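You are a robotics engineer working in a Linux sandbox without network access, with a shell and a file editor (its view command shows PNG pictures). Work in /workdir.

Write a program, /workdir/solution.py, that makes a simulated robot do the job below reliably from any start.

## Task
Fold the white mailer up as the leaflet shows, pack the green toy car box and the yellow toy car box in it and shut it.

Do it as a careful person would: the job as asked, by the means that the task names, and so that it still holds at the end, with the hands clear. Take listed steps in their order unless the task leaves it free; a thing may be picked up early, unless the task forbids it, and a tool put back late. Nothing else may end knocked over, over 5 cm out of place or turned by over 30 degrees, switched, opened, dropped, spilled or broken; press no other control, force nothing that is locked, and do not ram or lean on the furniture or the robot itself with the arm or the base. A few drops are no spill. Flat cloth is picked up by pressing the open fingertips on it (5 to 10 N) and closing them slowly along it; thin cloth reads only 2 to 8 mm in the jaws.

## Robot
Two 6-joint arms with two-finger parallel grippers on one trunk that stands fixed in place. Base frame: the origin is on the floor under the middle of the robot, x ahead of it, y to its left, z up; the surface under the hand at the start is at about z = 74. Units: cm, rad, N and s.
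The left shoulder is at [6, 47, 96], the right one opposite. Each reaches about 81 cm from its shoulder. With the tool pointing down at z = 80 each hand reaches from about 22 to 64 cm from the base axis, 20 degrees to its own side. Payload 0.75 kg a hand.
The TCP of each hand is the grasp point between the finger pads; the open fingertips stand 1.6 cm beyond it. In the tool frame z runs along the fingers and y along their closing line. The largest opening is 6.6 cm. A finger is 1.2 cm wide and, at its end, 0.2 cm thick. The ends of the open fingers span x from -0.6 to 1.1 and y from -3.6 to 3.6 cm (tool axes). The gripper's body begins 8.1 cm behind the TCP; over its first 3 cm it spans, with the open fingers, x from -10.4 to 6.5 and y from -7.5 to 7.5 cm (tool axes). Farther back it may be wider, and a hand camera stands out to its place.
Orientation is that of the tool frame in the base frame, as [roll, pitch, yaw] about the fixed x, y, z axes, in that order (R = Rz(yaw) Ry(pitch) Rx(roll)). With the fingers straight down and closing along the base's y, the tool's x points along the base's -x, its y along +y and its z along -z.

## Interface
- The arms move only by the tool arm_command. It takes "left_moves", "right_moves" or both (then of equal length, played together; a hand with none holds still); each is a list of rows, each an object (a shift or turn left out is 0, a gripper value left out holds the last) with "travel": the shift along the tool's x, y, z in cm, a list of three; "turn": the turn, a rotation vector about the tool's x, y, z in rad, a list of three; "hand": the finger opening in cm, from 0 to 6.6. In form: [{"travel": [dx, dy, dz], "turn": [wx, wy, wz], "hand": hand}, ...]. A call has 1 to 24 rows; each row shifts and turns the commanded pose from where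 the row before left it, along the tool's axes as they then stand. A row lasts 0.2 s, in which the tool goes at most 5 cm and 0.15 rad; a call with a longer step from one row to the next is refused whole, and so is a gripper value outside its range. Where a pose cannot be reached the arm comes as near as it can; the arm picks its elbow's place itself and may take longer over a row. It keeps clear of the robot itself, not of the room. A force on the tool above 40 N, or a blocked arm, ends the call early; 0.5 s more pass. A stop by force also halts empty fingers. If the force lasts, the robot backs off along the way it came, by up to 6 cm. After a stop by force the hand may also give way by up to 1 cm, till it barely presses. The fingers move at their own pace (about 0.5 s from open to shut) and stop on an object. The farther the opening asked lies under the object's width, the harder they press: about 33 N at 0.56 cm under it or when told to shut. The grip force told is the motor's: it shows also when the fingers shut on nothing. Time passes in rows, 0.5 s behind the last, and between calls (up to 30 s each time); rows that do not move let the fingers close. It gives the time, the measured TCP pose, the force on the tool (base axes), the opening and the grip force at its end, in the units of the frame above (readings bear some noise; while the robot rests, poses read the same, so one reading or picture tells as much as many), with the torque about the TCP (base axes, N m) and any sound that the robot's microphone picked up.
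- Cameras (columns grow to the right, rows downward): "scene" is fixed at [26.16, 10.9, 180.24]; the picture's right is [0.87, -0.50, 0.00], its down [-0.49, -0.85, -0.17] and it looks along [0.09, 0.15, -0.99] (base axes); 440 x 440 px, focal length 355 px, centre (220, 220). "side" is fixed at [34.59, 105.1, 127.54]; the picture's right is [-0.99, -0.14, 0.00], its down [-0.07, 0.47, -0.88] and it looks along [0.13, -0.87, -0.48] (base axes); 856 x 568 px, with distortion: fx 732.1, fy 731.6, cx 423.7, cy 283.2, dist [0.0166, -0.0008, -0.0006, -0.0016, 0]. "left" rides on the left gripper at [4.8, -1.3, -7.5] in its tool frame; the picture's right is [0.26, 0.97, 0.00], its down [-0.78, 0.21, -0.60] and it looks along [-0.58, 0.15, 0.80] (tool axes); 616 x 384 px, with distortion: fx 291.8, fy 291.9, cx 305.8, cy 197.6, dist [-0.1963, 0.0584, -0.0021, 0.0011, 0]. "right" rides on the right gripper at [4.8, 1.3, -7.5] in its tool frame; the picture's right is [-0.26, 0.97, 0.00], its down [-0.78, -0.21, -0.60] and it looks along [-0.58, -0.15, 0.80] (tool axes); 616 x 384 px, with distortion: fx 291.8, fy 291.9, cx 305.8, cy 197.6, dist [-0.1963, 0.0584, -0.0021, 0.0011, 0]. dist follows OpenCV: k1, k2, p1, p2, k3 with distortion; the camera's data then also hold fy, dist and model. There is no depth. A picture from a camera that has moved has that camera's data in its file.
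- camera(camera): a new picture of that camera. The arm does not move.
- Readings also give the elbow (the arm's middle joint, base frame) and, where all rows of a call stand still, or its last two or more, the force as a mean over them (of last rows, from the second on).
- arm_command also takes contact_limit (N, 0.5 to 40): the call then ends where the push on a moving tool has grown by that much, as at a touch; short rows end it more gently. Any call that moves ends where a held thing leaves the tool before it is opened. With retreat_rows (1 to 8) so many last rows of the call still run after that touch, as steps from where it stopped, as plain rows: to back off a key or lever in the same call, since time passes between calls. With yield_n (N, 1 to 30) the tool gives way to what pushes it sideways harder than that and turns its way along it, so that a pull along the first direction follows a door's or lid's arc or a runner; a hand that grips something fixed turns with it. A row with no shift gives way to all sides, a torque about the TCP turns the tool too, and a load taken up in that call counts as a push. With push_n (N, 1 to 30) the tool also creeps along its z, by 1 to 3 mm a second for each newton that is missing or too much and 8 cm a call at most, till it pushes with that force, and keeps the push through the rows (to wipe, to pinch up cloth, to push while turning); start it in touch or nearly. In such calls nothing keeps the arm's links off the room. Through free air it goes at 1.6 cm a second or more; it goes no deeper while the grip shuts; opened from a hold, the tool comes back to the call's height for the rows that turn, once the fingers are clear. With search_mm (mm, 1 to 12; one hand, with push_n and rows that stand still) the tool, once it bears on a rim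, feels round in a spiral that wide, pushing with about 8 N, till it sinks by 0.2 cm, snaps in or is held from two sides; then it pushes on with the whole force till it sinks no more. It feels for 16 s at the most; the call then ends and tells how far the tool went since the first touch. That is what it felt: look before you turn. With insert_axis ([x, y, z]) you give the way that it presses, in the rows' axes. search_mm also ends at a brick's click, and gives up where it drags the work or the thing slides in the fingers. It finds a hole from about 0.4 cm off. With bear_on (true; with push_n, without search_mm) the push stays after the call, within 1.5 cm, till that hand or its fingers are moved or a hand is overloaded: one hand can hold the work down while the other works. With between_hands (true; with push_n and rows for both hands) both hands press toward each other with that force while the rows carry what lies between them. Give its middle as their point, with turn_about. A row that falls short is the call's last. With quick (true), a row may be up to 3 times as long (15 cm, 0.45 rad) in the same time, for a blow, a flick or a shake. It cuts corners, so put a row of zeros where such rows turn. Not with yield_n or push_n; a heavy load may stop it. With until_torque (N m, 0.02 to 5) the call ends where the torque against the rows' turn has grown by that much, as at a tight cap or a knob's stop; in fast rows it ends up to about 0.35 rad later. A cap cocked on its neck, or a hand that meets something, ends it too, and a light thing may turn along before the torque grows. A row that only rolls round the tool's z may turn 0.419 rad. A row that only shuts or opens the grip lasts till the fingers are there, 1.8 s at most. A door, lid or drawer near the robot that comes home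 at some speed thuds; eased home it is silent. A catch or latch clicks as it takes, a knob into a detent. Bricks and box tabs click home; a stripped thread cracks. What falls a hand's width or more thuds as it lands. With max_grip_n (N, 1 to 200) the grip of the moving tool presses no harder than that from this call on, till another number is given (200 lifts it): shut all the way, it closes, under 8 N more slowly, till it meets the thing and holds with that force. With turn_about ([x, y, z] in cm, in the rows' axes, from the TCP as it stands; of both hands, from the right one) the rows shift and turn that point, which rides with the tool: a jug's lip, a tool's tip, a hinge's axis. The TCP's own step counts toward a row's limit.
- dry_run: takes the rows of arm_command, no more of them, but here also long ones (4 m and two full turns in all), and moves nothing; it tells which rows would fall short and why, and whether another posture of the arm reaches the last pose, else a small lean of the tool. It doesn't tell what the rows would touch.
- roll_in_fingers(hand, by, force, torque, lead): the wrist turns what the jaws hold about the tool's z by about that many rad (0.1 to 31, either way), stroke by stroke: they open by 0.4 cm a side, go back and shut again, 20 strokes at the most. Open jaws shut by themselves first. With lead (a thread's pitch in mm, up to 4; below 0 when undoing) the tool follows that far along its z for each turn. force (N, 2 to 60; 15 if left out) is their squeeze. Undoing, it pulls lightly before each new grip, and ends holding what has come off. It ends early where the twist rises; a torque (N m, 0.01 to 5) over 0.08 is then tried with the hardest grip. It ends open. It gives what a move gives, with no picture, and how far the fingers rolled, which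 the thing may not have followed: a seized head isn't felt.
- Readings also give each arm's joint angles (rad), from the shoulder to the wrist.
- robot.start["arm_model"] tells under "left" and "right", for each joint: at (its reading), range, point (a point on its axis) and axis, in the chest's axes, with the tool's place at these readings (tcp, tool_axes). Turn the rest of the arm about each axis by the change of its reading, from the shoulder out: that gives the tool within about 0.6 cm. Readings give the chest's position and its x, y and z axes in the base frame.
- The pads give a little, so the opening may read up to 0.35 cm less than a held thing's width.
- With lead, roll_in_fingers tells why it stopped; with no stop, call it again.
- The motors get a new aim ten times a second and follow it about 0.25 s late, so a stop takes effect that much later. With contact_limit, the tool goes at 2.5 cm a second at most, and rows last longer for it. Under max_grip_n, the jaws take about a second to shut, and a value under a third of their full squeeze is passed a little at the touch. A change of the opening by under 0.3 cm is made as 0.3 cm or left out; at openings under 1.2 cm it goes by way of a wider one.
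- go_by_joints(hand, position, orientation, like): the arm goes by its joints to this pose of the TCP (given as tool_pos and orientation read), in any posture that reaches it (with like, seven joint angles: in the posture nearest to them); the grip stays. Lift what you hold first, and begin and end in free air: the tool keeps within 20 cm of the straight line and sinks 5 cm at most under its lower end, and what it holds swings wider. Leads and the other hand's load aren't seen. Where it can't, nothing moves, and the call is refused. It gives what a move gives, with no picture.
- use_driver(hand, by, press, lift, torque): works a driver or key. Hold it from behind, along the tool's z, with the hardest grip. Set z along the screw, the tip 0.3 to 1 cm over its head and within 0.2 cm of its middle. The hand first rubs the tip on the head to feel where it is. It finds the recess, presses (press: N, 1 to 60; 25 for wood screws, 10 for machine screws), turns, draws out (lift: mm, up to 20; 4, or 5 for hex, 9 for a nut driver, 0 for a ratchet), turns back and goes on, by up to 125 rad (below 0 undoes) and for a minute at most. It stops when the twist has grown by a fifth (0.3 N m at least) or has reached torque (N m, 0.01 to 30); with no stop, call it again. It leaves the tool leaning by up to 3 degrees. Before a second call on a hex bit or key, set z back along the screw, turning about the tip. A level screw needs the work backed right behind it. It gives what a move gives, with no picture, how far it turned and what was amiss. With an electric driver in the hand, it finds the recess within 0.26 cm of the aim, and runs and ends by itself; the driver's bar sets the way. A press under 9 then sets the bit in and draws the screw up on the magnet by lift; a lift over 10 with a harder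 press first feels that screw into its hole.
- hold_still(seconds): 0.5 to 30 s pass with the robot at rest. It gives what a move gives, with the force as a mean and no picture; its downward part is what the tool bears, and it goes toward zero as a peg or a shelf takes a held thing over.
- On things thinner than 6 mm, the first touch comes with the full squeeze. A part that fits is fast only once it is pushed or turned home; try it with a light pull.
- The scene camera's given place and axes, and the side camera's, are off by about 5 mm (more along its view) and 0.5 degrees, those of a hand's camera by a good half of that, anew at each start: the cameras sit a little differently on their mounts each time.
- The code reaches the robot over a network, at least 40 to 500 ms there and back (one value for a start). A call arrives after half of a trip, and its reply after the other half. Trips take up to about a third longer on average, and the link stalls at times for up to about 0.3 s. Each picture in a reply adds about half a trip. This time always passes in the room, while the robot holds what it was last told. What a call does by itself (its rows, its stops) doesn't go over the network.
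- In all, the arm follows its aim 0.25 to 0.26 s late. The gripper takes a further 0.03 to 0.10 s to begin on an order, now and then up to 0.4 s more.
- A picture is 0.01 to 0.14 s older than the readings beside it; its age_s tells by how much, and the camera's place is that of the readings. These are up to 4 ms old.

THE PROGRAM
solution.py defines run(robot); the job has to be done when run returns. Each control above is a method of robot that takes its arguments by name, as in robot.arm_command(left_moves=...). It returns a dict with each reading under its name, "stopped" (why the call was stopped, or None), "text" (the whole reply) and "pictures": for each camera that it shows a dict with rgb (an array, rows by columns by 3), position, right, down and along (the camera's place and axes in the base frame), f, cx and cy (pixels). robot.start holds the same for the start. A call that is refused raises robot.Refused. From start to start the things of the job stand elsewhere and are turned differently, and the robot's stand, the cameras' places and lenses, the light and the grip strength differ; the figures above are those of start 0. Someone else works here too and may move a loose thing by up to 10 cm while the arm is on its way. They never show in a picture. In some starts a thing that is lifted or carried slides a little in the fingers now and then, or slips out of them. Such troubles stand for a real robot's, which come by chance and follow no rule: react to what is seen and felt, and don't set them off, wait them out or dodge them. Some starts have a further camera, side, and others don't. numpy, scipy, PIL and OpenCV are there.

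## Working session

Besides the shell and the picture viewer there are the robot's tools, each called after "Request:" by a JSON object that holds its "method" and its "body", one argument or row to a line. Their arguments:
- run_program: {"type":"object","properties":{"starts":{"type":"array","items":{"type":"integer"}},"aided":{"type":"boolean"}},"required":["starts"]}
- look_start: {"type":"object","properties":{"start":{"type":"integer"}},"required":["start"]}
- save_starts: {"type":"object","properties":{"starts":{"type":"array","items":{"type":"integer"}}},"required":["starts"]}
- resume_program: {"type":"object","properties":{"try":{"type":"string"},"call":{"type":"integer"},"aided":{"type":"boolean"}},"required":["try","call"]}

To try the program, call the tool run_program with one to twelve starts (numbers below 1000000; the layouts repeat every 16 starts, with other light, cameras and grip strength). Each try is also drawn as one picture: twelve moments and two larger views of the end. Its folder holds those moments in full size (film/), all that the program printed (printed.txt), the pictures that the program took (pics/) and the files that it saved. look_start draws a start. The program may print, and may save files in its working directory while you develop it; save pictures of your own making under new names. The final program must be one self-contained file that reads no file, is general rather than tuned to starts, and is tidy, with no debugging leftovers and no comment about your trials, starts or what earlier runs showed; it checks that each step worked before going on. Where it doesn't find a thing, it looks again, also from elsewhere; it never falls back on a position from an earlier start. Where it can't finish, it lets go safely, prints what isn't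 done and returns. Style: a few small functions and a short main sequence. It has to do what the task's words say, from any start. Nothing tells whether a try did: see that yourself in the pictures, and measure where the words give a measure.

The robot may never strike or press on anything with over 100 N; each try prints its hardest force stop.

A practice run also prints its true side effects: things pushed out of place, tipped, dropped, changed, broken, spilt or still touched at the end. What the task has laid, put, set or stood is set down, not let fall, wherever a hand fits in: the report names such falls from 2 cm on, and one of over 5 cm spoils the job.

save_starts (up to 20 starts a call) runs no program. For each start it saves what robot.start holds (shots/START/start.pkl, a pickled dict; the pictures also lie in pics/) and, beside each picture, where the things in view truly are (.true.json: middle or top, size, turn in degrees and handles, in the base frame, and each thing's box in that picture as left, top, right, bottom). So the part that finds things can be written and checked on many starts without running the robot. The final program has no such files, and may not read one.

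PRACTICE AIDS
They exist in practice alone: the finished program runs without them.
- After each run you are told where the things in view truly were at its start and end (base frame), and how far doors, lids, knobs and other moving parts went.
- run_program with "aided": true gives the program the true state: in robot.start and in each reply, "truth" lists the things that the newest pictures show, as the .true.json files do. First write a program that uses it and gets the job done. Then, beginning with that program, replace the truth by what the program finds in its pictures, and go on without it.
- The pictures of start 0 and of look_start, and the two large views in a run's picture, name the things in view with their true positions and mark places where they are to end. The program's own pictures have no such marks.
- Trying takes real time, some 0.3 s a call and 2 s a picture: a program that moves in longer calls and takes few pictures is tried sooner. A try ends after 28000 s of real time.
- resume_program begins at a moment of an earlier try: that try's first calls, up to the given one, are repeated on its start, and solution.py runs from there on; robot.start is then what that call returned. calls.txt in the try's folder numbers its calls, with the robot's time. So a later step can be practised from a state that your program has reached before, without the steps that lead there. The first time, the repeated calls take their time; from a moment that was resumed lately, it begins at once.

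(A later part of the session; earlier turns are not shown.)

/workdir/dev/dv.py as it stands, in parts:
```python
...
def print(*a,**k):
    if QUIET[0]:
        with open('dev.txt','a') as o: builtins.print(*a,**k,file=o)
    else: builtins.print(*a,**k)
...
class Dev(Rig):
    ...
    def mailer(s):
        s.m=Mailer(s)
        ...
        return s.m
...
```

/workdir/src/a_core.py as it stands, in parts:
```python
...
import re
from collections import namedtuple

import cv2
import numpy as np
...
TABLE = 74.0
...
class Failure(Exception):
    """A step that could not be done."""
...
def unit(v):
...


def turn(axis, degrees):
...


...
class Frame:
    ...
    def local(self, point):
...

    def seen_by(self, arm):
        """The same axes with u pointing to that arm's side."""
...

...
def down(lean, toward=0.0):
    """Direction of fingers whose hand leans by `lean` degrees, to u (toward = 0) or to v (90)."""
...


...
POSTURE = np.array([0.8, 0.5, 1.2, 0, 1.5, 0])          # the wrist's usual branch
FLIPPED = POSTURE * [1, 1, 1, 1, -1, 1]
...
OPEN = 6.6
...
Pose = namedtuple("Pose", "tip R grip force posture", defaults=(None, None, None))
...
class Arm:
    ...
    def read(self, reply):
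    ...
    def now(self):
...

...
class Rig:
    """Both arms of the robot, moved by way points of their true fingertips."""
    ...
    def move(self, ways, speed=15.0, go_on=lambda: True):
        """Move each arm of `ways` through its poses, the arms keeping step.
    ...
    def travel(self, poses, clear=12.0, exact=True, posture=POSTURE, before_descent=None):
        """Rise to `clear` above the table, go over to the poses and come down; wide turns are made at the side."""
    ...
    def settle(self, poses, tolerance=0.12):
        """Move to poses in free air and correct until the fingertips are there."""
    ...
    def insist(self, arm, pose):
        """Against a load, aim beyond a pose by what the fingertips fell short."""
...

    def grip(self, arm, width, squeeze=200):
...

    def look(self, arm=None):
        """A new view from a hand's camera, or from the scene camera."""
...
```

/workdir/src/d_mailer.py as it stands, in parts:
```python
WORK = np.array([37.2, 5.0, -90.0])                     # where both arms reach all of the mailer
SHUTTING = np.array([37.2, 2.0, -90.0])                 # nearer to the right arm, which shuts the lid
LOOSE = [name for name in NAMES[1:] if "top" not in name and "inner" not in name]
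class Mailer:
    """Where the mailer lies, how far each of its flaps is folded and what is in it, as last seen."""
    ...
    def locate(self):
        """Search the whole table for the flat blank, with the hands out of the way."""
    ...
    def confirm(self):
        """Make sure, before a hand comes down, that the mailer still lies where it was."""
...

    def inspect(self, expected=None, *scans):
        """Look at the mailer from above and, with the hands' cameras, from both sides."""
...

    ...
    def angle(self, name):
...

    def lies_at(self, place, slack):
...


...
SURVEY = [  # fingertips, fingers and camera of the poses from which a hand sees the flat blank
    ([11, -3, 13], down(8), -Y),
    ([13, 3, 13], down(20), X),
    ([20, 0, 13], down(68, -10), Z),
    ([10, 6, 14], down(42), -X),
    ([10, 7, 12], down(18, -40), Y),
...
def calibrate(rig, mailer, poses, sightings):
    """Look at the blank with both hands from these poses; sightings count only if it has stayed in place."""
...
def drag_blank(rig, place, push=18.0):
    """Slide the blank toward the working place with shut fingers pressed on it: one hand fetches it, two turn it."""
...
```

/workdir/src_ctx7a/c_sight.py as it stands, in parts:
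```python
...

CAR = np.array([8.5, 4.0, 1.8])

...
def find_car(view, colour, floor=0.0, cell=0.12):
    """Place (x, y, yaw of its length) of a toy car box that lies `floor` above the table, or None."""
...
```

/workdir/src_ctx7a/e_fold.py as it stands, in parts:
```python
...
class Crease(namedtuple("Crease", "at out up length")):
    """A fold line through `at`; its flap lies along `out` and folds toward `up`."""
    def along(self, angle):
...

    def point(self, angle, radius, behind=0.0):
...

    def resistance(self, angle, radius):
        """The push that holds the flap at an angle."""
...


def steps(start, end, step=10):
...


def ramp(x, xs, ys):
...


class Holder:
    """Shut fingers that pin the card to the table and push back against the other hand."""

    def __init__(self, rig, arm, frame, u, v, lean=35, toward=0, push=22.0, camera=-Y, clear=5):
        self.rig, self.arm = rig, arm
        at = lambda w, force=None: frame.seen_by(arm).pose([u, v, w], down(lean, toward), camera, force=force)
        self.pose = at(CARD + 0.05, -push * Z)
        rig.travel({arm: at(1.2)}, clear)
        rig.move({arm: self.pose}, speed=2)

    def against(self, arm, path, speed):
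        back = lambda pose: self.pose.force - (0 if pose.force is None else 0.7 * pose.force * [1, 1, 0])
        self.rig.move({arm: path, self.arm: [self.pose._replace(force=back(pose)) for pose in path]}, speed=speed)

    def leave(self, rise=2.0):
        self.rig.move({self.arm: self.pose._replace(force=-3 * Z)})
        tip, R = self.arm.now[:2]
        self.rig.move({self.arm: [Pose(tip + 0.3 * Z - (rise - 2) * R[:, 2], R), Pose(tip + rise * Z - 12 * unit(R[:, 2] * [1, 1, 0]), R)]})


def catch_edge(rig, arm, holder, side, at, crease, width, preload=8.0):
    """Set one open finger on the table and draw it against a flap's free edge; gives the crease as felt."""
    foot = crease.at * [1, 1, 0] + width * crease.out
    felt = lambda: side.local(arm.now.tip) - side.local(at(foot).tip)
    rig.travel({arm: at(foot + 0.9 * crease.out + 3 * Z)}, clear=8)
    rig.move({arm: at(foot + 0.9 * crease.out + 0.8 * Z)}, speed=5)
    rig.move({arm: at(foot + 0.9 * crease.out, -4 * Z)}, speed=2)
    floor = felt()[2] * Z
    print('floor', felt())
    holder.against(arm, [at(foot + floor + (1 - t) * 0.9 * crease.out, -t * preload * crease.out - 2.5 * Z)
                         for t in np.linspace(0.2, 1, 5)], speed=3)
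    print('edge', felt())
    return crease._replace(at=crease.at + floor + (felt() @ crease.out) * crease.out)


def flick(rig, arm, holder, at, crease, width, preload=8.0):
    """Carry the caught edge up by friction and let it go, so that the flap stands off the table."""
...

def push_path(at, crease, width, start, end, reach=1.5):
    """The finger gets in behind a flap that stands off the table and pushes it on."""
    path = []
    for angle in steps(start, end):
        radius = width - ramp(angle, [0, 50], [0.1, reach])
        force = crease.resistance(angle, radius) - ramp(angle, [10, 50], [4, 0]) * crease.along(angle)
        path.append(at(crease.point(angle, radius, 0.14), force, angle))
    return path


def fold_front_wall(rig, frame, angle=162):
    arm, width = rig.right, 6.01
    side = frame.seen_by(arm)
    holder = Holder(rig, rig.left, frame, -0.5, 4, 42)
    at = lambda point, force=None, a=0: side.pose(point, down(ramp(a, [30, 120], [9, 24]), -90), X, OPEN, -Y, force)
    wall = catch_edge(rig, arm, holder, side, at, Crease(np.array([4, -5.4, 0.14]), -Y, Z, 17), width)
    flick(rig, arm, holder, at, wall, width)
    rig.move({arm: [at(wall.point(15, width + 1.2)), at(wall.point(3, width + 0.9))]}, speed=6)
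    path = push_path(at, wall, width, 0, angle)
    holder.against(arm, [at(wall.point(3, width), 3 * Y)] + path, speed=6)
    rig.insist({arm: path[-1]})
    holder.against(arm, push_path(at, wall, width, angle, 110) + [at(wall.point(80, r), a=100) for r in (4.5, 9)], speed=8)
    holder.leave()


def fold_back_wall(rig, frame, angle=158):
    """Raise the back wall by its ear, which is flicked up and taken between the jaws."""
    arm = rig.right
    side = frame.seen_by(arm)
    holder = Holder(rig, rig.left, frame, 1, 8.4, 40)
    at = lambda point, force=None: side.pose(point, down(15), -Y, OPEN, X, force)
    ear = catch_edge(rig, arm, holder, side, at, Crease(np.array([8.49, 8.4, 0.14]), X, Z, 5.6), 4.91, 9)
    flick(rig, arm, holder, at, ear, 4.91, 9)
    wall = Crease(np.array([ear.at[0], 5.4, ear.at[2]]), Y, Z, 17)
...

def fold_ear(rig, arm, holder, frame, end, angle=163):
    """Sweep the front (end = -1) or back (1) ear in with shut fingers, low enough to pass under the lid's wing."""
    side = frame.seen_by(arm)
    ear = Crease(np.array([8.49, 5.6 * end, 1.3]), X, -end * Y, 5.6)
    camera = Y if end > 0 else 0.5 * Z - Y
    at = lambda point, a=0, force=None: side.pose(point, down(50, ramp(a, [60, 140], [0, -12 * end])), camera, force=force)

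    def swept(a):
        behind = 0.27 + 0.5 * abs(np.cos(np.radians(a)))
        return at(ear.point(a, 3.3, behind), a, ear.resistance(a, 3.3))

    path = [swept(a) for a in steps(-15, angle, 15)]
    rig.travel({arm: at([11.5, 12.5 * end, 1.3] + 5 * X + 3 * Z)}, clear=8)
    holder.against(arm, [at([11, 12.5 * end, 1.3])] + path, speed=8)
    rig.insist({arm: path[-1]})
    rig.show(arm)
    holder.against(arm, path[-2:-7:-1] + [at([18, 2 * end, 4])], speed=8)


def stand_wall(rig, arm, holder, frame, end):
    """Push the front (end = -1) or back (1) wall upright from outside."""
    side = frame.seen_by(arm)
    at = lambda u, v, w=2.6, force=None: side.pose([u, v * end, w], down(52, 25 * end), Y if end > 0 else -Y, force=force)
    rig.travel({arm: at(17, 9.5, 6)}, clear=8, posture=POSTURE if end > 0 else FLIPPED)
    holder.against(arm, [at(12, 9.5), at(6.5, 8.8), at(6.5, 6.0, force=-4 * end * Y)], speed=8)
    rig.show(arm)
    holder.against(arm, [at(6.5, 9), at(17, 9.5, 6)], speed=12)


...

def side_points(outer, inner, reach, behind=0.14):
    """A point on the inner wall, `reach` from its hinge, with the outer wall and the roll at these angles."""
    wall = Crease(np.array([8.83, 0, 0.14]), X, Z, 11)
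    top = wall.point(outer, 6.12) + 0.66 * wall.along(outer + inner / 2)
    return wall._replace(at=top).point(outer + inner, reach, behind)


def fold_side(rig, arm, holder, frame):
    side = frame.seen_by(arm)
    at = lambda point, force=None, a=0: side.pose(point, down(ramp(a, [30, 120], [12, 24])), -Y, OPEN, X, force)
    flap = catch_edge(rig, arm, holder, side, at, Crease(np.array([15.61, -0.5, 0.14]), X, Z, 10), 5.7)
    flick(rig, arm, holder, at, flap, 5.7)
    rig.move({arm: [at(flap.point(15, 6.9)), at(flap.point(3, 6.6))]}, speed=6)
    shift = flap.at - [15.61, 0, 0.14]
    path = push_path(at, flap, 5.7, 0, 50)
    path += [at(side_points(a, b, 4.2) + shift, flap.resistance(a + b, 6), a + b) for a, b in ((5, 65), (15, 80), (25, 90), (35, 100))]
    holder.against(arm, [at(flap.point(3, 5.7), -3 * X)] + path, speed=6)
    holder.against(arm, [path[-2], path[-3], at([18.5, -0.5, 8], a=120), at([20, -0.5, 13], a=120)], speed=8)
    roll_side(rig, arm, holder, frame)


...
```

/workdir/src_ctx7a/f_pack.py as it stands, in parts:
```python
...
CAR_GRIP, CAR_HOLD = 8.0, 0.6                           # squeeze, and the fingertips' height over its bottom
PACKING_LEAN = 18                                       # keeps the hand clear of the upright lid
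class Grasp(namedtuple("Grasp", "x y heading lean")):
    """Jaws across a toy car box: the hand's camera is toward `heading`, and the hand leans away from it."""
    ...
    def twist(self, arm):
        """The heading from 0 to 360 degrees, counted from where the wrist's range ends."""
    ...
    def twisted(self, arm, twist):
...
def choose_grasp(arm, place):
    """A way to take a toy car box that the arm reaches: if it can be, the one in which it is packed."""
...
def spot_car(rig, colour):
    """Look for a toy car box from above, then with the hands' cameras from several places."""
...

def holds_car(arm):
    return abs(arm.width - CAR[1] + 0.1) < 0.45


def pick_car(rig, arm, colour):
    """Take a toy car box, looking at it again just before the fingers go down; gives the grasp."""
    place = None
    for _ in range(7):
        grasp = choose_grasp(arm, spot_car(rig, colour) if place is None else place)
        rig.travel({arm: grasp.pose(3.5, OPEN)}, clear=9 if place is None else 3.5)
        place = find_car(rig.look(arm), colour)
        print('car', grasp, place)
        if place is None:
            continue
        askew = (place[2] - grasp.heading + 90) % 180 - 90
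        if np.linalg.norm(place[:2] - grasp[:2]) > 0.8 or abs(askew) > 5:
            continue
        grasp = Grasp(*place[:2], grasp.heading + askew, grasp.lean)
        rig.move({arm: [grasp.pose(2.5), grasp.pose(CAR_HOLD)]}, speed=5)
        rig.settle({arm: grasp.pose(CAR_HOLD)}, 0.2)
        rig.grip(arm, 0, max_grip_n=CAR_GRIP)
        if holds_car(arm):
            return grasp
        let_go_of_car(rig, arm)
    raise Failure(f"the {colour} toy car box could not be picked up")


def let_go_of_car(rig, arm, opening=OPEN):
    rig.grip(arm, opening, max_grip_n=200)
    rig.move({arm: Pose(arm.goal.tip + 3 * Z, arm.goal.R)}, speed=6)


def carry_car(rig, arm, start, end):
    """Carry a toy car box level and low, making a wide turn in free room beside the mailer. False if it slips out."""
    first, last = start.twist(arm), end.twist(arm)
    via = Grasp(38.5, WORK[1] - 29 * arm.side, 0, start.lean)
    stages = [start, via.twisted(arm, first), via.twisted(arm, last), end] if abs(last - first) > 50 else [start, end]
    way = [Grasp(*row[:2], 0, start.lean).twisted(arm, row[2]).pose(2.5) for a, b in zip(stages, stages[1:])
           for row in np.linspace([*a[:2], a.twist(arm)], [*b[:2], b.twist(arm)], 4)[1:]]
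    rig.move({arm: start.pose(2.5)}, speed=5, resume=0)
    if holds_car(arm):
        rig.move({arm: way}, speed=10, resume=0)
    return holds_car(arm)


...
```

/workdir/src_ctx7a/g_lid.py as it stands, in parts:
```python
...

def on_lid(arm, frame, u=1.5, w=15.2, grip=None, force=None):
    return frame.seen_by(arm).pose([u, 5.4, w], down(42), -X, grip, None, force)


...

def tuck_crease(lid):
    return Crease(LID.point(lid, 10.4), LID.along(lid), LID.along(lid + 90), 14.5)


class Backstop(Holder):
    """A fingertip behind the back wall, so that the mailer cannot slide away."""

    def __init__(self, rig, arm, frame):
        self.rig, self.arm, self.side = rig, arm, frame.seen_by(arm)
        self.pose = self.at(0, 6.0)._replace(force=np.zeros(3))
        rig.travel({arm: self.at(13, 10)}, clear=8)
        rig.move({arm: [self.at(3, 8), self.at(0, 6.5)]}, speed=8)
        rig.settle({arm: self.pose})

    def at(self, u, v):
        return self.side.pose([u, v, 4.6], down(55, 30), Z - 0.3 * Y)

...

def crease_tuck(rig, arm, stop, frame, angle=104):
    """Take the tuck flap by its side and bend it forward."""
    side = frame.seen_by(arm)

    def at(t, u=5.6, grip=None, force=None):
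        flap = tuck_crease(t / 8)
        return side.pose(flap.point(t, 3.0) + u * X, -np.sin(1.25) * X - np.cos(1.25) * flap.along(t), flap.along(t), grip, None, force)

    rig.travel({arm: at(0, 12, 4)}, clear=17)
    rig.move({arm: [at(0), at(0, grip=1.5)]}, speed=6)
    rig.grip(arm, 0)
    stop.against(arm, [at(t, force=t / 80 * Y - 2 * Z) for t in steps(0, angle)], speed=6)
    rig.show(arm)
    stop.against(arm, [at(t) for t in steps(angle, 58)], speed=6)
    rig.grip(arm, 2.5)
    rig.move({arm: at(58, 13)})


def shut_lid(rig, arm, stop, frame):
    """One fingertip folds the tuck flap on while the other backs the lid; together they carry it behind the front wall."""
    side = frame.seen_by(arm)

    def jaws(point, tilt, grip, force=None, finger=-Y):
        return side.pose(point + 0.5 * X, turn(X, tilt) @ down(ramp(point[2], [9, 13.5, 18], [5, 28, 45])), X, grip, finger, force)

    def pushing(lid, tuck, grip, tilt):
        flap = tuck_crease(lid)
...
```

```bash
cd /workdir; python3 - <<'E'
import re
p='src/e_fold.py'; s=open(p).read()
s=re.sub(r"^ *rig\.show\(.*\n","",s,flags=re.M); s=re.sub(r"^ *print\(.*\n","",s,flags=re.M)
s=s.replace("folding\n\n\n\nclass","folding\n\nclass")
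s=s.replace("rig.insist({arm: path[-1]})","rig.insist(arm, path[-1])")
a=s.index("class Holder"); b=s.index("def catch_edge")
s=s[:a]+'''class Holder:
    """Shut fingers that pin the card to the table and push back against the other hand."""

    def __init__(self, mailer, arm, u, v, lean, push=22.0, camera=-Y, clear=5, rise=2.0, look=True):
        self.rig, self.arm, self.rise = mailer.rig, arm, rise
        at = lambda w, force=None: mailer.frame.seen_by(arm).pose([u, v, w], down(lean), camera, force=force)
        self.pose = at(CARD + 0.05, -push * Z)
        self.rig.travel({arm: at(1.2)}, clear, before_descent=mailer.confirm if look else None)
        self.rig.move({arm: self.pose}, speed=2)

    def against(self, arm, path, speed):
        back = lambda pose: self.pose.force - (0 if pose.force is None else 0.7 * pose.force * [1, 1, 0])
        self.rig.move({arm: path, self.arm: [self.pose._replace(force=back(pose)) for pose in path]}, speed=speed)

    def leave(self):
        self.rig.move({self.arm: self.pose._replace(force=-3 * Z)})
        tip, R = self.arm.now[:2]
        away = tip + self.rise * Z - 12 * unit(R[:, 2] * [1, 1, 0])
        self.rig.move({self.arm: [Pose(tip + 0.3 * Z - (self.rise - 2) * R[:, 2], R), Pose(away, R)]})


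def hold_inside(mailer, arm):
    return Holder(mailer, arm, 1.5, -1.3, 22, camera=Y + 0.5 * X, clear=9, rise=9.5)


'''+s[b:]
a=s.index("def catch_edge"); b=s.index("def push_path")
s=s[:a]+'''def flick(rig, arm, holder, at, crease, width, effort):
    """Raise a flap that lies flat; gives its crease as felt.

    One open finger is set on the table and drawn against the flap's free edge, carries the edge up
    by friction and lets it go, so that the flap stands off the table.
    """
    foot, preload = crease.at * [1, 1, 0] + width * crease.out, 11.0 + 2.5 * effort
    felt = lambda: (arm.now.tip - at(foot).tip) @ holder.frame.seen_by(arm).axes
    rig.travel({arm: at(foot + 0.9 * crease.out + 3 * Z)}, clear=8)
    rig.move({arm: at(foot + 0.9 * crease.out + 0.8 * Z)}, speed=5)
    rig.move({arm: at(foot + 0.9 * crease.out, -4 * Z)}, speed=2)
    floor = np.clip(felt()[2], -0.4, 0.4) * Z
    holder.against(arm, [at(foot + floor + (1 - t) * 0.9 * crease.out, -t * preload * crease.out - 2.5 * Z)
                         for t in np.linspace(0.2, 1, 5)], speed=3)
    crease = crease._replace(at=crease.at + floor + np.clip(felt() @ crease.out, -0.5, 0.5) * crease.out)
    holder.against(arm, [at(crease.point(a, width - 0.1, 0.1), -preload * crease.along(a)) for a in (12, 30, 48, 62)], speed=12)
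    holder.against(arm, [at(crease.point(62, width + 0.5)), at(crease.point(35, width + 1.5))], speed=8)
    return crease


'''+s[b:]
s=s.replace("self.rig, self.arm, self.rise = mailer.rig, arm, rise","self.rig, self.frame, self.arm, self.rise = mailer.rig, mailer.frame, arm, rise")
s=s.replace("at = lambda w, force=None: mailer.frame.seen_by","at = lambda w, force=None: self.frame.seen_by")
s=s.replace('''def fold_front_wall(rig, frame, angle=162):
    arm, width = rig.right, 6.01
    side = frame.seen_by(arm)
    holder = Holder(rig, rig.left, frame, -0.5, 4, 42)
''','''def fold_front_wall(mailer, effort, angle=162):
    """Card springs back, so this wall, like each flap, is folded far past upright."""
    rig, arm, width = mailer.rig, mailer.rig.right, 6.01
    side = mailer.frame.seen_by(arm)
    holder = Holder(mailer, rig.left, -0.5, 4, 42)
''').replace('''    wall = catch_edge(rig, arm, holder, side, at, Crease(np.array([4, -5.4, 0.14]), -Y, Z, 17), width)
    flick(rig, arm, holder, at, wall, width)
''','''    wall = flick(rig, arm, holder, at, Crease(np.array([4, -5.4, 0.14]), -Y, Z, 17), width, effort)
''')
a=s.index("def fold_back_wall"); b=s.index("def fold_ear")
s=s[:a]+'''def on_ear(side, wall, angle, grip=0.0, shift=0 * X, force=None):
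    """Jaws on the back wall's ear, with the wall at an angle."""
    bend, slant = (ramp(angle, [0, 45, 90, 120, 150], ys) for ys in ([50, 36, 4, -27, -49], [0, 22, 33, 21, -3]))
    ear, held = (Crease(wall.point(a, 4.2), X, wall.along(a + 90), 5.6) for a in (angle, min(angle, 150)))
    upright = wall.along(min(angle, 150))
    fingers = -np.cos(np.radians(slant)) * held.along(bend) - np.sin(np.radians(slant)) * upright
    return side.pose(ear.point(bend, 1.7, 0.14) + shift, fingers, -upright, grip, held.along(bend - 90), force)


def take_ear(mailer, start, effort):
    """Take the back wall's right ear between the jaws; gives the wall's crease as felt."""
    rig, arm = mailer.rig, mailer.rig.right
    side, wall = mailer.frame.seen_by(arm), Crease(np.array([8.49, 5.4, 0.14]), Y, Z, 17)
    if start > 0:
        rig.travel({arm: on_ear(side, wall, start, 5, 6 * X + Z)}, clear=9, before_descent=mailer.confirm)
        rig.move({arm: [on_ear(side, wall, start, grip) for grip in (5, 1.3)]}, speed=4)
        rig.grip(arm, 0, 25)
    else:
        holder = Holder(mailer, rig.left, 1, 8.4, 40)
        at = lambda point, force=None: side.pose(point, down(15), -Y, OPEN, X, force)
        ear = flick(rig, arm, holder, at, Crease(np.array([8.49, 8.4, 0.14]), X, Z, 5.6), 4.91, effort)
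        wall = wall._replace(at=ear.at - 3 * Y)
        jaws = lambda grip, *shift: on_ear(side, wall, 0, grip, np.array(shift))
        rig.move({arm: [jaws(4, 4.6, -0.8, 1), jaws(4, 4.4, -0.8, -1.1)]}, speed=8)
        holder.against(arm, [jaws(4, 1.8, -0.6, -1.1), jaws(4, 0, 0, 0), jaws(1.3, 0, 0, 0)], speed=4)
        rig.grip(arm, 0, 25)
        holder.leave()
    if not 0.08 < arm.width < 0.6:
        raise Failure("the ear is not between the jaws")
    return wall


def fold_back_wall(mailer, effort, angle=158):
    """Turn the back wall by its ear; the holding hand changes its place before the lid comes over."""
    rig, arm = mailer.rig, mailer.rig.right
    start = mailer.angle("back wall") * (mailer.angle("back wall") > 12)
    side, wall = mailer.frame.seen_by(arm), take_ear(mailer, start, effort)
    eased = lambda a, b: [on_ear(side, wall, a) for a in steps(a, b)]

    def turned(a, b, press):
        force = lambda a: wall.resistance(a, 4.2) - ramp(a, [50, 90, 120, 153], press) * wall.along(a)
        return [on_ear(side, wall, a, force=force(a)) for a in steps(a, b)]

    if start < 45:
        holder = Holder(mailer, rig.left, 2, -2.3, 42, push=25, camera=Y, look=False)
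        holder.against(arm, turned(start, 85, [2, 2, 2, 2]) + eased(85, 45), speed=6)
        holder.leave()
    holder = Holder(mailer, rig.left, 14.2, -1, 42, push=25, look=False)
    path = turned(max(start, 45), angle, [3, 12, 9, 2])
    holder.against(arm, path, speed=6)
    rig.insist(arm, path[-1])
    holder.against(arm, eased(angle, 88), speed=6)
    rig.grip(arm, 2.5)
    rig.move({arm: on_ear(side, wall, 88, 2.5, 6 * X + 2 * Z)})
    holder.leave()


'''+s[b:]
s=s.replace("def fold_ear(rig, arm, holder, frame, end, angle=163):","def fold_ear(rig, arm, holder, end, angle=163):").replace('''    side = frame.seen_by(arm)
    ear = Crease(np.array([8.49, 5.6 * end''','''    side = holder.frame.seen_by(arm)
    ear = Crease(np.array([8.49, 5.6 * end''')
a=s.index("def stand_wall"); b=s.index("def side_points")
s=s[:a]+'''def stand_wall(rig, arm, holder, end, angle, effort):
    """Push the front (end = -1) or back (1) wall, which leans out at an angle, upright from outside."""
    side, outside = holder.frame.seen_by(arm), 6.7 + 5.5 / np.tan(np.radians(np.clip(angle, 55, 78)))
    at = lambda u, v, w=2.6, force=None: side.pose([u, v * end, w], down(52, 25 * end), end * Y, force=force)
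    rig.travel({arm: at(17, outside - 1.5, 6)}, clear=8, posture=POSTURE if end > 0 else FLIPPED)
    holder.against(arm, [at(12, outside), at(6.5, outside - 0.5), at(6.5, 5.8 - 0.4 * effort, force=-4 * end * Y)], speed=8)
    holder.against(arm, [at(6.5, 7.8), at(12, 7.8), at(17, 7, 6)], speed=12)


'''+s[b:]
a=s.index("def fold_side")
s=s[:a]+'''def raise_side(rig, arm, holder, effort):
    """Crease the inner wall and lift the outer wall with it."""
    side = holder.frame.seen_by(arm)
    at = lambda point, force=None, a=0: side.pose(point, down(ramp(a, [30, 120], [12, 24])), -Y, OPEN, X, force)
    flap = flick(rig, arm, holder, at, Crease(np.array([15.61, -0.5, 0.14]), X, Z, 10), 5.7, effort)
    rig.move({arm: [at(flap.point(15, 6.9)), at(flap.point(3, 6.6))]}, speed=6)
    shift = flap.at - [15.61, 0, 0.14]
    path = push_path(at, flap, 5.7, 0, 50)
    path += [at(side_points(a, b, 4.2) + shift, flap.resistance(a + b, 6), a + b) for a, b in ((5, 65), (15, 80), (25, 90), (35, 100))]
    holder.against(arm, [at(flap.point(3, 5.7), -3 * X)] + path, speed=6)
    holder.against(arm, [path[-2], path[-3], at([18.5, -0.5, 8], a=120), at([20, -0.5, 13], a=120)], speed=8)


def on_side(side, point, lean, grip, force=None, finger=-X):
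    """Jaws across a side wall, with the inner finger (or another) at a point."""
    v, forward = ramp(lean, [5, 16], [-0.6, -2.4]), ramp(lean, [5, 16, 30], [16, 13, 10])
    pose = side.pose(np.array(point) + v * Y, turn(Y, lean) @ turn(X, forward) @ -Z, -Y, grip or 0, finger, force)
    return pose._replace(grip=grip)


def roll_side(rig, arm, holder):
    """One fingertip rolls the inner wall over the ears while the other backs the outer wall; then both pinch them."""
    jaws = partial(on_side, holder.frame.seen_by(arm))

    def astride(outer, inner, reach, height):
        a = side_points(outer, inner, reach)
        b = Crease(np.array([8.83, 0, 0.14]), X, Z, 11).point(outer, height, 0.14)
        return jaws(a, np.degrees(np.arctan2(a[2] - b[2], b[0] - a[0])), np.linalg.norm(a - b), -Z)

    rig.move({arm: [jaws([24, 0, 11], 30, 0), jaws([23.5, 0, 1.5], 35, 0)]})
    path = [jaws(side_points(a, b, reach), 35, grip, -X) for a, b, reach, grip in
            ((10, 45, 4, 0), (20, 60, 3.7, 1), (30, 75, 3.5, 3), (45, 85, 3.5, 5), (60, 90, 3.5, 6), (68, 95, 3.5, 5.4))]
    holder.against(arm, [jaws([20, 0, 2.3], 35, 0)] + path, speed=5)
    holder.against(arm, [astride(*row) for row in ((75, 100, 3.5, 4.3), (88, 110, 3.6, 3.3), (89, 125, 3.9, 2.6))], speed=3)
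    holder.leave()
    path = [jaws([9, 0, w], lean, 4, -2 * Z, X) for w, lean in ((1.6, 12), (1.1, 2))]
    path += [jaws([9, 0, 1.15], lean, grip, None, X) for lean, grip in ((-1, 3.4), (-4, 2.8), (-2, 2.2), (0, 1.7), (2, 1.3))]
    rig.move({arm: [astride(89, 138, 4.2, 2)] + path}, speed=2)
    rig.move({arm: jaws([8.5, 0, 1.2], 4, 0)})
    rig.grip(arm, 0)
    if not 0.6 < arm.width < 1.4:
        raise Failure("the inner wall did not come against the outer wall")


def latch_side(rig, arm, side, clicks):
    """Slide the pinching jaws down, which leads the tabs into their slots, and press the wall's top till they click."""
    jaws, wall = partial(on_side, side), side.local(arm.now.tip)[0]
    rig.grip(arm, 0, 8)
    rig.move({arm: [jaws([wall, 0, w], lean, None, -push * Z) for w, lean, push in ((1.1, 4, 12), (0.8, 1, 18), (0.5, -3, 18))]}, speed=1)
    rig.move({arm: jaws([wall, 0, 0.7], 2, None, -2 * Z)}, speed=2)
    wall = side.local(arm.now.tip)[0]
    rig.grip(arm, 2.8)
    over = lambda w, grip=0.35, force=None: jaws([wall - 0.15, -1.3, w], 2, grip, force, 0 * X)
    rig.move({arm: [over(3.5, 2.8), over(7.8, 2.8)]}, speed=8)
    rig.move({arm: over(7.3)}, speed=2)
    if arm.width > 0.6:
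        raise Failure("the side wall does not stay down")
    for push in (20, 24, 28):
        rig.settle({arm: over(7.3)})
        rig.move({arm: [over(6.5), over(6.35, force=-push * Z)]}, speed=2)
        rig.move({arm: [over(6.4, force=-2 * Z), over(7.3)]}, speed=2)
        if rig.clicks >= clicks + 2:
            break
    rig.move({arm: [over(8.5), jaws([wall + 9, -2, 10], 2, 0)]}, speed=8)
'''
open(p,'w').write(s)

p='src/a_core.py'; s=open(p).read()
s=s.replace("from collections import namedtuple\n","from collections import namedtuple\nfrom functools import partial\n")
open(p,'w').write(s)

p='src/f_pack.py'; s=open(p).read()
s=re.sub(r"^ *print\(.*\n","",s,flags=re.M)
s=s.replace("rig.grip(arm, 0, max_grip_n=CAR_GRIP)","rig.grip(arm, 0, CAR_GRIP)").replace("rig.grip(arm, opening, max_grip_n=200)","rig.grip(arm, opening)")
s=s.replace("return abs(arm.width - CAR[1] + 0.1) < 0.45","return abs(arm.width - CAR[1] + 0.1) < 0.45 and arm.squeeze > 2")
a=s.index("def carry_car")
s=s[:a]+'''def carry(rig, arm, way, speed):
    rig.move({arm: way}, speed, go_on=lambda: holds_car(arm))
    if not holds_car(arm):
        raise Failure("the toy car box slipped out of the fingers")


def carry_low(rig, arm, start, end):
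    """Carry a toy car box level and just off the table, making a wide turn in free room beside the mailer."""
    first, last = start.twist(arm), end.twist(arm)
    via = Grasp(38.5, WORK[1] - 29 * arm.side, 0, start.lean)
    stages = [start, via.twisted(arm, first), via.twisted(arm, last), end] if abs(last - first) > 50 else [start, end]
    carry(rig, arm, start.pose(2.5), 5)
    carry(rig, arm, [Grasp(*row[:2], 0, start.lean).twisted(arm, row[2]).pose(2.5) for a, b in zip(stages, stages[1:])
                     for row in np.linspace([*a[:2], a.twist(arm)], [*b[:2], b.twist(arm)], 4)[1:]], 10)


def set_down(rig, arm, grasp, floor, opening=OPEN):
    rig.move({arm: grasp.pose(floor + CAR_HOLD + 1)}, speed=5)
    rig.move({arm: grasp.pose(floor + CAR_HOLD - 0.1)._replace(force=-Z)}, speed=2)
    let_go_of_car(rig, arm, opening)


def put_aside(rig, arm, grasp):
    """Lay the held toy car box where it is out of the way and easy to take again."""
    aside = Grasp(51, WORK[1] - 30 * arm.side, 180 * (grasp.lean < 0) - 10 * arm.side, grasp.lean)
    carry_low(rig, arm, grasp, aside)
    set_down(rig, arm, aside, 0)
    rig.move({arm: aside.pose(16)})


def note_if_packed(mailer, colour, place):
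    if place is not None and (np.abs(mailer.frame.local(np.r_[place[:2], TABLE])[:2]) < [7.5, 4.5]).all():
        mailer.contents.add(colour)


def pack_car(mailer, colour):
    """Lay a toy car box in its own half of the mailer, allowing for where it sits in the fingers."""
    rig, frame, place = mailer.rig, mailer.frame, spot_car(mailer.rig, colour)
    note_if_packed(mailer, colour, place)
    if colour in mailer.contents:
        return
    arm = nearer_arm(rig, place)
    half = arm.side * (-1 if colour == "green" else 1)
    at = lambda u, v: Grasp(*frame.seen_by(arm)([u, v, 0])[:2], frame.place[2] + 90, PACKING_LEAN)
    over = [at(u, v).pose(8.5) for u, v in ((15, -1), (6, -0.3), (2.55 * half, 0.3))]
    grasp = pick_car(rig, arm, colour, place)
    if grasp.lean != PACKING_LEAN:
        return put_aside(rig, arm, grasp)
    carry_low(rig, arm, grasp, at(18, -2))
    mailer.confirm()
    carry(rig, arm, over, 10)
    rig.settle({arm: over[-1]})
    seen = find_car(rig.look(arm), colour, arm.now.tip[2] - TABLE - CAR_HOLD)
    ahead = np.inf if seen is None else (np.r_[seen[:2], 0] - arm.now.tip) @ frame.axes[:, 1]
    if abs(ahead) > 1.5:
        carry(rig, arm, over[1::-1] + [at(24, -2).pose(8.5)], 10)
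        return set_down(rig, arm, at(24, -2), 0)
    set_down(rig, arm, at(2.55 * half, 0.45 - ahead), CARD, 4.7)
    rig.move({arm: at(2.55 * half, 0).pose(9, 5)}, speed=10)
    note_if_packed(mailer, colour, find_car(rig.look(arm), colour, CARD))
    rig.move({arm: at(17, -2).pose(12)}, speed=10)
'''
s=s.replace('''def holds_car(arm):''','''def nearer_arm(rig, place):
    return rig.left if place[1] > WORK[1] else rig.right


def holds_car(arm):''')
s=s.replace('''def pick_car(rig, arm, colour):
    """Take a toy car box, looking at it again just before the fingers go down; gives the grasp."""
    place = None
    for _ in range(7):
        grasp = choose_grasp(arm, spot_car(rig, colour) if place is None else place)
        rig.travel({arm: grasp.pose(3.5, OPEN)}, clear=9 if place is None else 3.5)
        place = find_car(rig.look(arm), colour)
        if place is None:
            continue
''','''def pick_car(rig, arm, colour, place):
    """Take a toy car box, looking at it again just before the fingers go down; gives the grasp."""
    for clear in (9, 3.5, 3.5, 3.5, 3.5):
        grasp = choose_grasp(arm, place)
        rig.travel({arm: grasp.pose(3.5, OPEN)}, clear)
        place = find_car(rig.look(arm), colour)
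        if place is None:
            break
''').replace('''        let_go_of_car(rig, arm)
    raise Failure(f"the {colour} toy car box could not be picked up")''','''        let_go_of_car(rig, arm)
    raise Failure(f"the {colour} toy car box was not picked up")''')
open(p,'w').write(s)

p='src/g_lid.py'; s=open(p).read()
s=re.sub(r"^ *rig\.show\(.*\n","",s,flags=re.M)
s=s.replace("rig.insist({arm: path[-1]})","rig.insist(arm, path[-1])")
a=s.index("def on_lid"); b=s.index("def tuck_crease")
s=s[:a]+'''def on_lid(mailer, arm, u=1.5, height=15.2, grip=None, force=None):
    """Jaws across the open lid and its tuck flap, from above."""
    tilt = turn(X, mailer.angle("back wall") + 0.6 * mailer.angle("lid") - 90)
    return mailer.frame.seen_by(arm).pose([u, 5.4, 0] + tilt @ Z * height, tilt @ down(42), -X, grip, None, force)


def take_lid(mailer, arm):
    at = partial(on_lid, mailer, arm)
    mailer.rig.travel({arm: at(13, 19, OPEN)}, clear=17, before_descent=mailer.confirm)
    mailer.rig.move({arm: [at(6, 18), at(grip=4), at(grip=1.5)]}, speed=6)
    mailer.rig.grip(arm, 0)
    if not 0.08 < arm.width < 1.0:
        raise Failure("the lid is not between the jaws")


def leave_lid(mailer, arm, place):
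    """Slide the mailer to a place by its lid and let go."""
    at, mailer.place = partial(on_lid, mailer, arm), place
    mailer.rig.move({arm: at()}, speed=4)
    mailer.rig.grip(arm, 3.5)
    mailer.rig.move({arm: [at(6, 18), at(16, 19)]})


def fold_wing(mailer, arm, other, angle=160):
    """Sweep a wing in while the other hand holds the lid."""
    rig, side = mailer.rig, mailer.frame.seen_by(arm)
    wing = Crease(np.array([7.7, 5.4, 11.8]), X, -Y, 9.5)
    at = lambda point, a, force=None: side.pose(point, down(70, ramp(a, [0, 150], [20, -22])), Z, force=force)
    path = [at(wing.point(a, 4.2, 0.35), a, wing.resistance(a, 4.2)) for a in steps(-25, angle, 15)]
    rig.travel({arm: at([19, 10, 13], 0)}, clear=12)
    take_lid(mailer, other)
    rig.move({other: on_lid(mailer, other, force=-8 * Z)})
    rig.move({arm: [at(wing.point(-30, 5), 0)] + path}, speed=6)
    rig.insist(arm, path[-1])
    rig.move({arm: path[-2:-8:-1] + [at([16, 0, 12], 80)]}, speed=8)


'''+s[b:]
s=s.replace('''    def __init__(self, rig, arm, frame):
        self.rig, self.arm, self.side = rig, arm, frame.seen_by(arm)
        self.pose = self.at(0, 6.0)._replace(force=np.zeros(3))
        rig.travel({arm: self.at(13, 10)}, clear=8)
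        rig.move({arm: [self.at(3, 8), self.at(0, 6.5)]}, speed=8)
        rig.settle({arm: self.pose})

    def at(self, u, v):
        return self.side.pose(''','''    def __init__(self, mailer, arm):
        self.rig, self.frame, self.arm = mailer.rig, mailer.frame, arm
        self.pose = self.at(0, 6.0)._replace(force=np.zeros(3))
        self.rig.travel({arm: self.at(13, 10)}, clear=8, before_descent=mailer.confirm)
        self.rig.move({arm: [self.at(3, 8), self.at(0, 6.5)]}, speed=8)
        self.rig.settle({arm: self.pose})

    def at(self, u, v):
        return self.frame.seen_by(self.arm).pose(''')
s=s.replace("def crease_tuck(rig, arm, stop, frame, angle=104):","def crease_tuck(rig, arm, stop, angle=104):").replace("def shut_lid(rig, arm, stop, frame):","def shut_lid(rig, arm, stop):").replace("    side = frame.seen_by(arm)\n","    side = stop.frame.seen_by(arm)\n")
open(p,'w').write(s)
E
cat > src/h_main.py <<'E'


# ---------------------------------------------------------------- the steps

# `act` gets the number of earlier attempts; `check` looks whether the step is done.
Step = namedtuple("Step", "name act check attempts", defaults=(4,))
ENDS = {"front": -1, "back": 1}
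SIDE_PARTS = "outer wall", "wall top", "inner wall"


def sweep(name, low, high, step):
    return [{name: angle} for angle in range(low, high + 1, step)]


WALLS = sweep("back wall", 51, 99, 3), sweep("front wall", 52, 104, 4)


def centre(mailer, place, slack):
    """Bring the mailer back to where the next step can reach it."""
    for _ in range(4):
        if mailer.lies_at(place, slack):
            return
        if mailer.angle("back wall") < 50:
            drag_blank(mailer.rig, mailer.place)
        else:
            arm = nearer_arm(mailer.rig, mailer.place - [0, 4, 0])
            take_lid(mailer, arm)
            leave_lid(mailer, arm, place)
        mailer.inspect({}, *WALLS if mailer.angle("back wall") >= 50 else ())
    raise Failure("the mailer could not be brought back within reach")


def survey_step(mailer, poses, sightings):
    def act(_):
        mailer.locate()
        calibrate(mailer.rig, mailer, poses, sightings)
        surveyed.append(poses)

    surveyed = []
    return Step("find the mailer and check the arms against it", act, lambda: bool(surveyed), 2)


def parking_step(rig, colour):
    in_the_way = lambda place: abs(place[1] - WORK[1]) < 27

    def act(_):
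        place = spot_car(rig, colour)
        if in_the_way(place):
            arm = nearer_arm(rig, place)
            put_aside(rig, arm, pick_car(rig, arm, colour, place))

    return Step(f"move the {colour} toy car box out of the way", act, lambda: not in_the_way(spot_car(rig, colour)), 6)


def fetching_step(mailer):
    def check():
        mailer.locate()
        return mailer.lies_at(WORK, [0.7, 1.5, 2.5])

    def act(attempt):
        if attempt or not check():
            drag_blank(mailer.rig, mailer.place)

    return Step("bring the mailer within reach of both arms", act, check, 8)


def wall_step(mailer, end, fold, *scans):
    def act(attempt):
        centre(mailer, WORK + [0.3, 0, 0], [1.3, 2, 4])
        fold(mailer, attempt)

    def check():
        mailer.inspect({f"{end} wall": 82}, sweep(f"{end} wall", 0, 105, 3), *scans)
        return mailer.angle(f"{end} wall") > 64

    return Step(f"fold the {end} wall up", act, check)


def ears_step(mailer, arm, other):
    ears = {f"{arm.name} {end} ear": sign for end, sign in ENDS.items()}

    def act(_):
        centre(mailer, *STANDING)
        holder = hold_inside(mailer, other)
        for name, end in ears.items():
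            if mailer.angle(name) < 78:
                fold_ear(mailer.rig, arm, holder, end)
        holder.leave()

    def check():
        mailer.inspect(dict.fromkeys(ears, 93), *WALLS, *(sweep(name, -35, 115, 5) for name in ears))
        return min(map(mailer.angle, ears)) >= 78

    return Step(f"fold the {arm.name} ears in", act, check)


def standing_step(mailer):
    leaning = lambda limit: [end for end in ENDS if mailer.angle(f"{end} wall") < limit]

    def act(attempt):
        if leaning(79):
            centre(mailer, *STANDING)
            holder = hold_inside(mailer, mailer.rig.right)
            for end in leaning(79):
                stand_wall(mailer.rig, mailer.rig.left, holder, ENDS[end], mailer.angle(f"{end} wall"), attempt)
            holder.leave()

    def check():
        mailer.inspect({}, *WALLS)
        return not leaning(74)

    return Step("stand the front and back walls upright", act, check)


def side_step(mailer, arm, other):
    rig, parts = mailer.rig, [f"{arm.name} {part}" for part in SIDE_PARTS]

    def act(attempt):
        centre(mailer, *STANDING)
        holder, clicks = hold_inside(mailer, other), rig.clicks
        raise_side(rig, arm, holder, attempt)
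        roll_side(rig, arm, holder)
        latch_side(rig, arm, mailer.frame.seen_by(arm), clicks)

    def check():
        shapes = [(90, 90, 90)] + [(outer, 0.2 * roll, 0.8 * roll) for outer in range(0, 76, 15) for roll in range(0, 121, 30)]
        mailer.inspect(dict.fromkeys(parts, 90), [dict(zip(parts, shape)) for shape in shapes], *WALLS)
        return min(map(mailer.angle, parts)) > 80

    return Step(f"fold the {arm.name} side wall up and lock it", act, check)


def packing_step(mailer, colour):
    def act(_):
        centre(mailer, WORK, [1.3, 1.5, 3])
        pack_car(mailer, colour)

    def check():
        mailer.inspect()
        return colour in mailer.contents

    return Step(f"pack the {colour} toy car box", act, check, 7)


def wing_step(mailer, arm, other, place):
    name = f"{arm.name} wing"

    def act(attempt):
        centre(mailer, WORK, [1.5, 1.8, 4])
        fold_wing(mailer, arm, other, 160 + 3 * attempt)
        leave_lid(mailer, other, place)

    def check():
        mailer.inspect({name: 90}, sweep("lid", -12, 12, 3), sweep(name, 0, 120, 4))
        return mailer.angle(name) > 83

    return Step(f"fold the lid's {name} in", act, check)


def shutting_step(mailer):
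    rig = mailer.rig

    def act(_):
        if mailer.angle("tuck") < 20:
            centre(mailer, SHUTTING, [1.3, 1.5, 3])
        stop = Backstop(mailer, rig.left)
        if mailer.angle("tuck") < 35:
            crease_tuck(rig, rig.right, stop)
        shut_lid(rig, rig.right, stop)

    def check():
        mailer.inspect({"lid": 90, "tuck": 90}, sweep("lid", -6, 93, 3), sweep("tuck", 0, 110, 5))
        return mailer.angle("lid") > 84

    return Step("shut the lid", act, check)


def plan_job(mailer):
    """The steps in the leaflet's order."""
    rig, sightings = mailer.rig, []
    left, right = rig.arms
    return [
        survey_step(mailer, SURVEY[1:4], sightings),
        *(parking_step(rig, colour) for colour in COLOURS),
        fetching_step(mailer),
        survey_step(mailer, SURVEY, sightings),
        wall_step(mailer, "front", fold_front_wall, *(sweep(f"{arm.name} front ear", -48, 24, 6) for arm in rig.arms)),
        wall_step(mailer, "back", fold_back_wall, WALLS[1]),
        ears_step(mailer, right, left), ears_step(mailer, left, right),
        standing_step(mailer),
        side_step(mailer, left, right), side_step(mailer, right, left),
        *(packing_step(mailer, colour) for colour in COLOURS),
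        wing_step(mailer, left, right, WORK), wing_step(mailer, right, left, SHUTTING),
        shutting_step(mailer),
    ]


def back_off(rig):
    """Let go of whatever the hands hold and draw them back; a toy car box is set down first."""
    for arm in rig.arms:
        with suppress(Failure):
            if holds_car(arm):
                tip, R = arm.now[:2]
                rig.move({arm: Pose(np.r_[tip[:2], TABLE + CAR_HOLD + 0.1], R)}, speed=4)
        with suppress(Failure):
            rig.grip(arm, min(arm.width + 2, OPEN))
            tip, R = arm.now[:2]
            rig.move({arm: [Pose(tip - 7 * R[:, 2] + rise * Z, R) for rise in (0.5, 3)]}, speed=8)


def carry_out(rig, step):
    for attempt in range(step.attempts):
        try:
            step.act(attempt)
        except Failure as trouble:
            print(f"{step.name}: {trouble}")
            back_off(rig)
        if step.check():
            return
    raise Failure(f"no success in {step.attempts} attempts")


def run(robot):
    rig = Rig(robot)
    todo = plan_job(Mailer(rig))
    try:
        while todo:
            carry_out(rig, todo[0])
            todo.pop(0)
        print("The mailer is folded, packed and shut.")
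    except Failure as trouble:
        back_off(rig)
        print(f"Stopped: {trouble}. Not done: {'; '.join(step.name for step in todo)}.")
E
python3 - <<'E'
p='/workdir/src/a_core.py'; s=open(p).read()
s=s.replace("from functools import partial\n","from contextlib import suppress\nfrom functools import partial\n"); open(p,'w').write(s)
p='/workdir/src/d_mailer.py'; s=open(p).read()
s=s.replace("SHUTTING = ","STANDING = WORK + [1.3, 0, 0], [1.8, 1.5, 4]            # the same with its walls up, and how far it may be off\nSHUTTING = "); open(p,'w').write(s)
p='/workdir/src/c_sight.py'; s=open(p).read()
s=s.replace("CAR = np.array([8.5, 4.0, 1.8])","CAR, COLOURS = np.array([8.5, 4.0, 1.8]), (\"green\", \"yellow\")"); open(p,'w').write(s)
E
```

```text
(no output)
```

```bash
cd /workdir; wc -l src/*.py; python3 -c "
import glob
ns={}
for f in sorted(glob.glob('src/*.py')): exec(compile(open(f).read(),f,'exec'),ns)
print('ok')"; grep -n "rig.show\|print(\|max_grip_n\|AS_IS" src/*.py | cut -c1-150; grep -n "STANDING =\|COLOURS =" src/*.py | cut -c1-120
```

```text
  395 src/a_core.py
   44 src/b_model.py
  258 src/c_sight.py
  175 src/d_mailer.py
  252 src/e_fold.py
  142 src/f_pack.py
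  110 src/g_lid.py
  233 src/h_main.py
 1609 total
ok
src/a_core.py:388:        self.send([arm], **{f"{arm.name}_moves": [{"hand": float(width)}]}, max_grip_n=squeeze)
src/h_main.py:216:            print(f"{step.name}: {trouble}")
src/h_main.py:230:        print("The mailer is folded, packed and shut.")
src/h_main.py:233:        print(f"Stopped: {trouble}. Not done: {'; '.join(step.name for step in todo)}.")
src/c_sight.py:219:CAR, COLOURS = np.array([8.5, 4.0, 1.8]), ("green", "yellow")
src/d_mailer.py:4:STANDING = WORK + [1.3, 0, 0], [1.8, 1.5, 4]            # the same with its walls up, and how far it m
```

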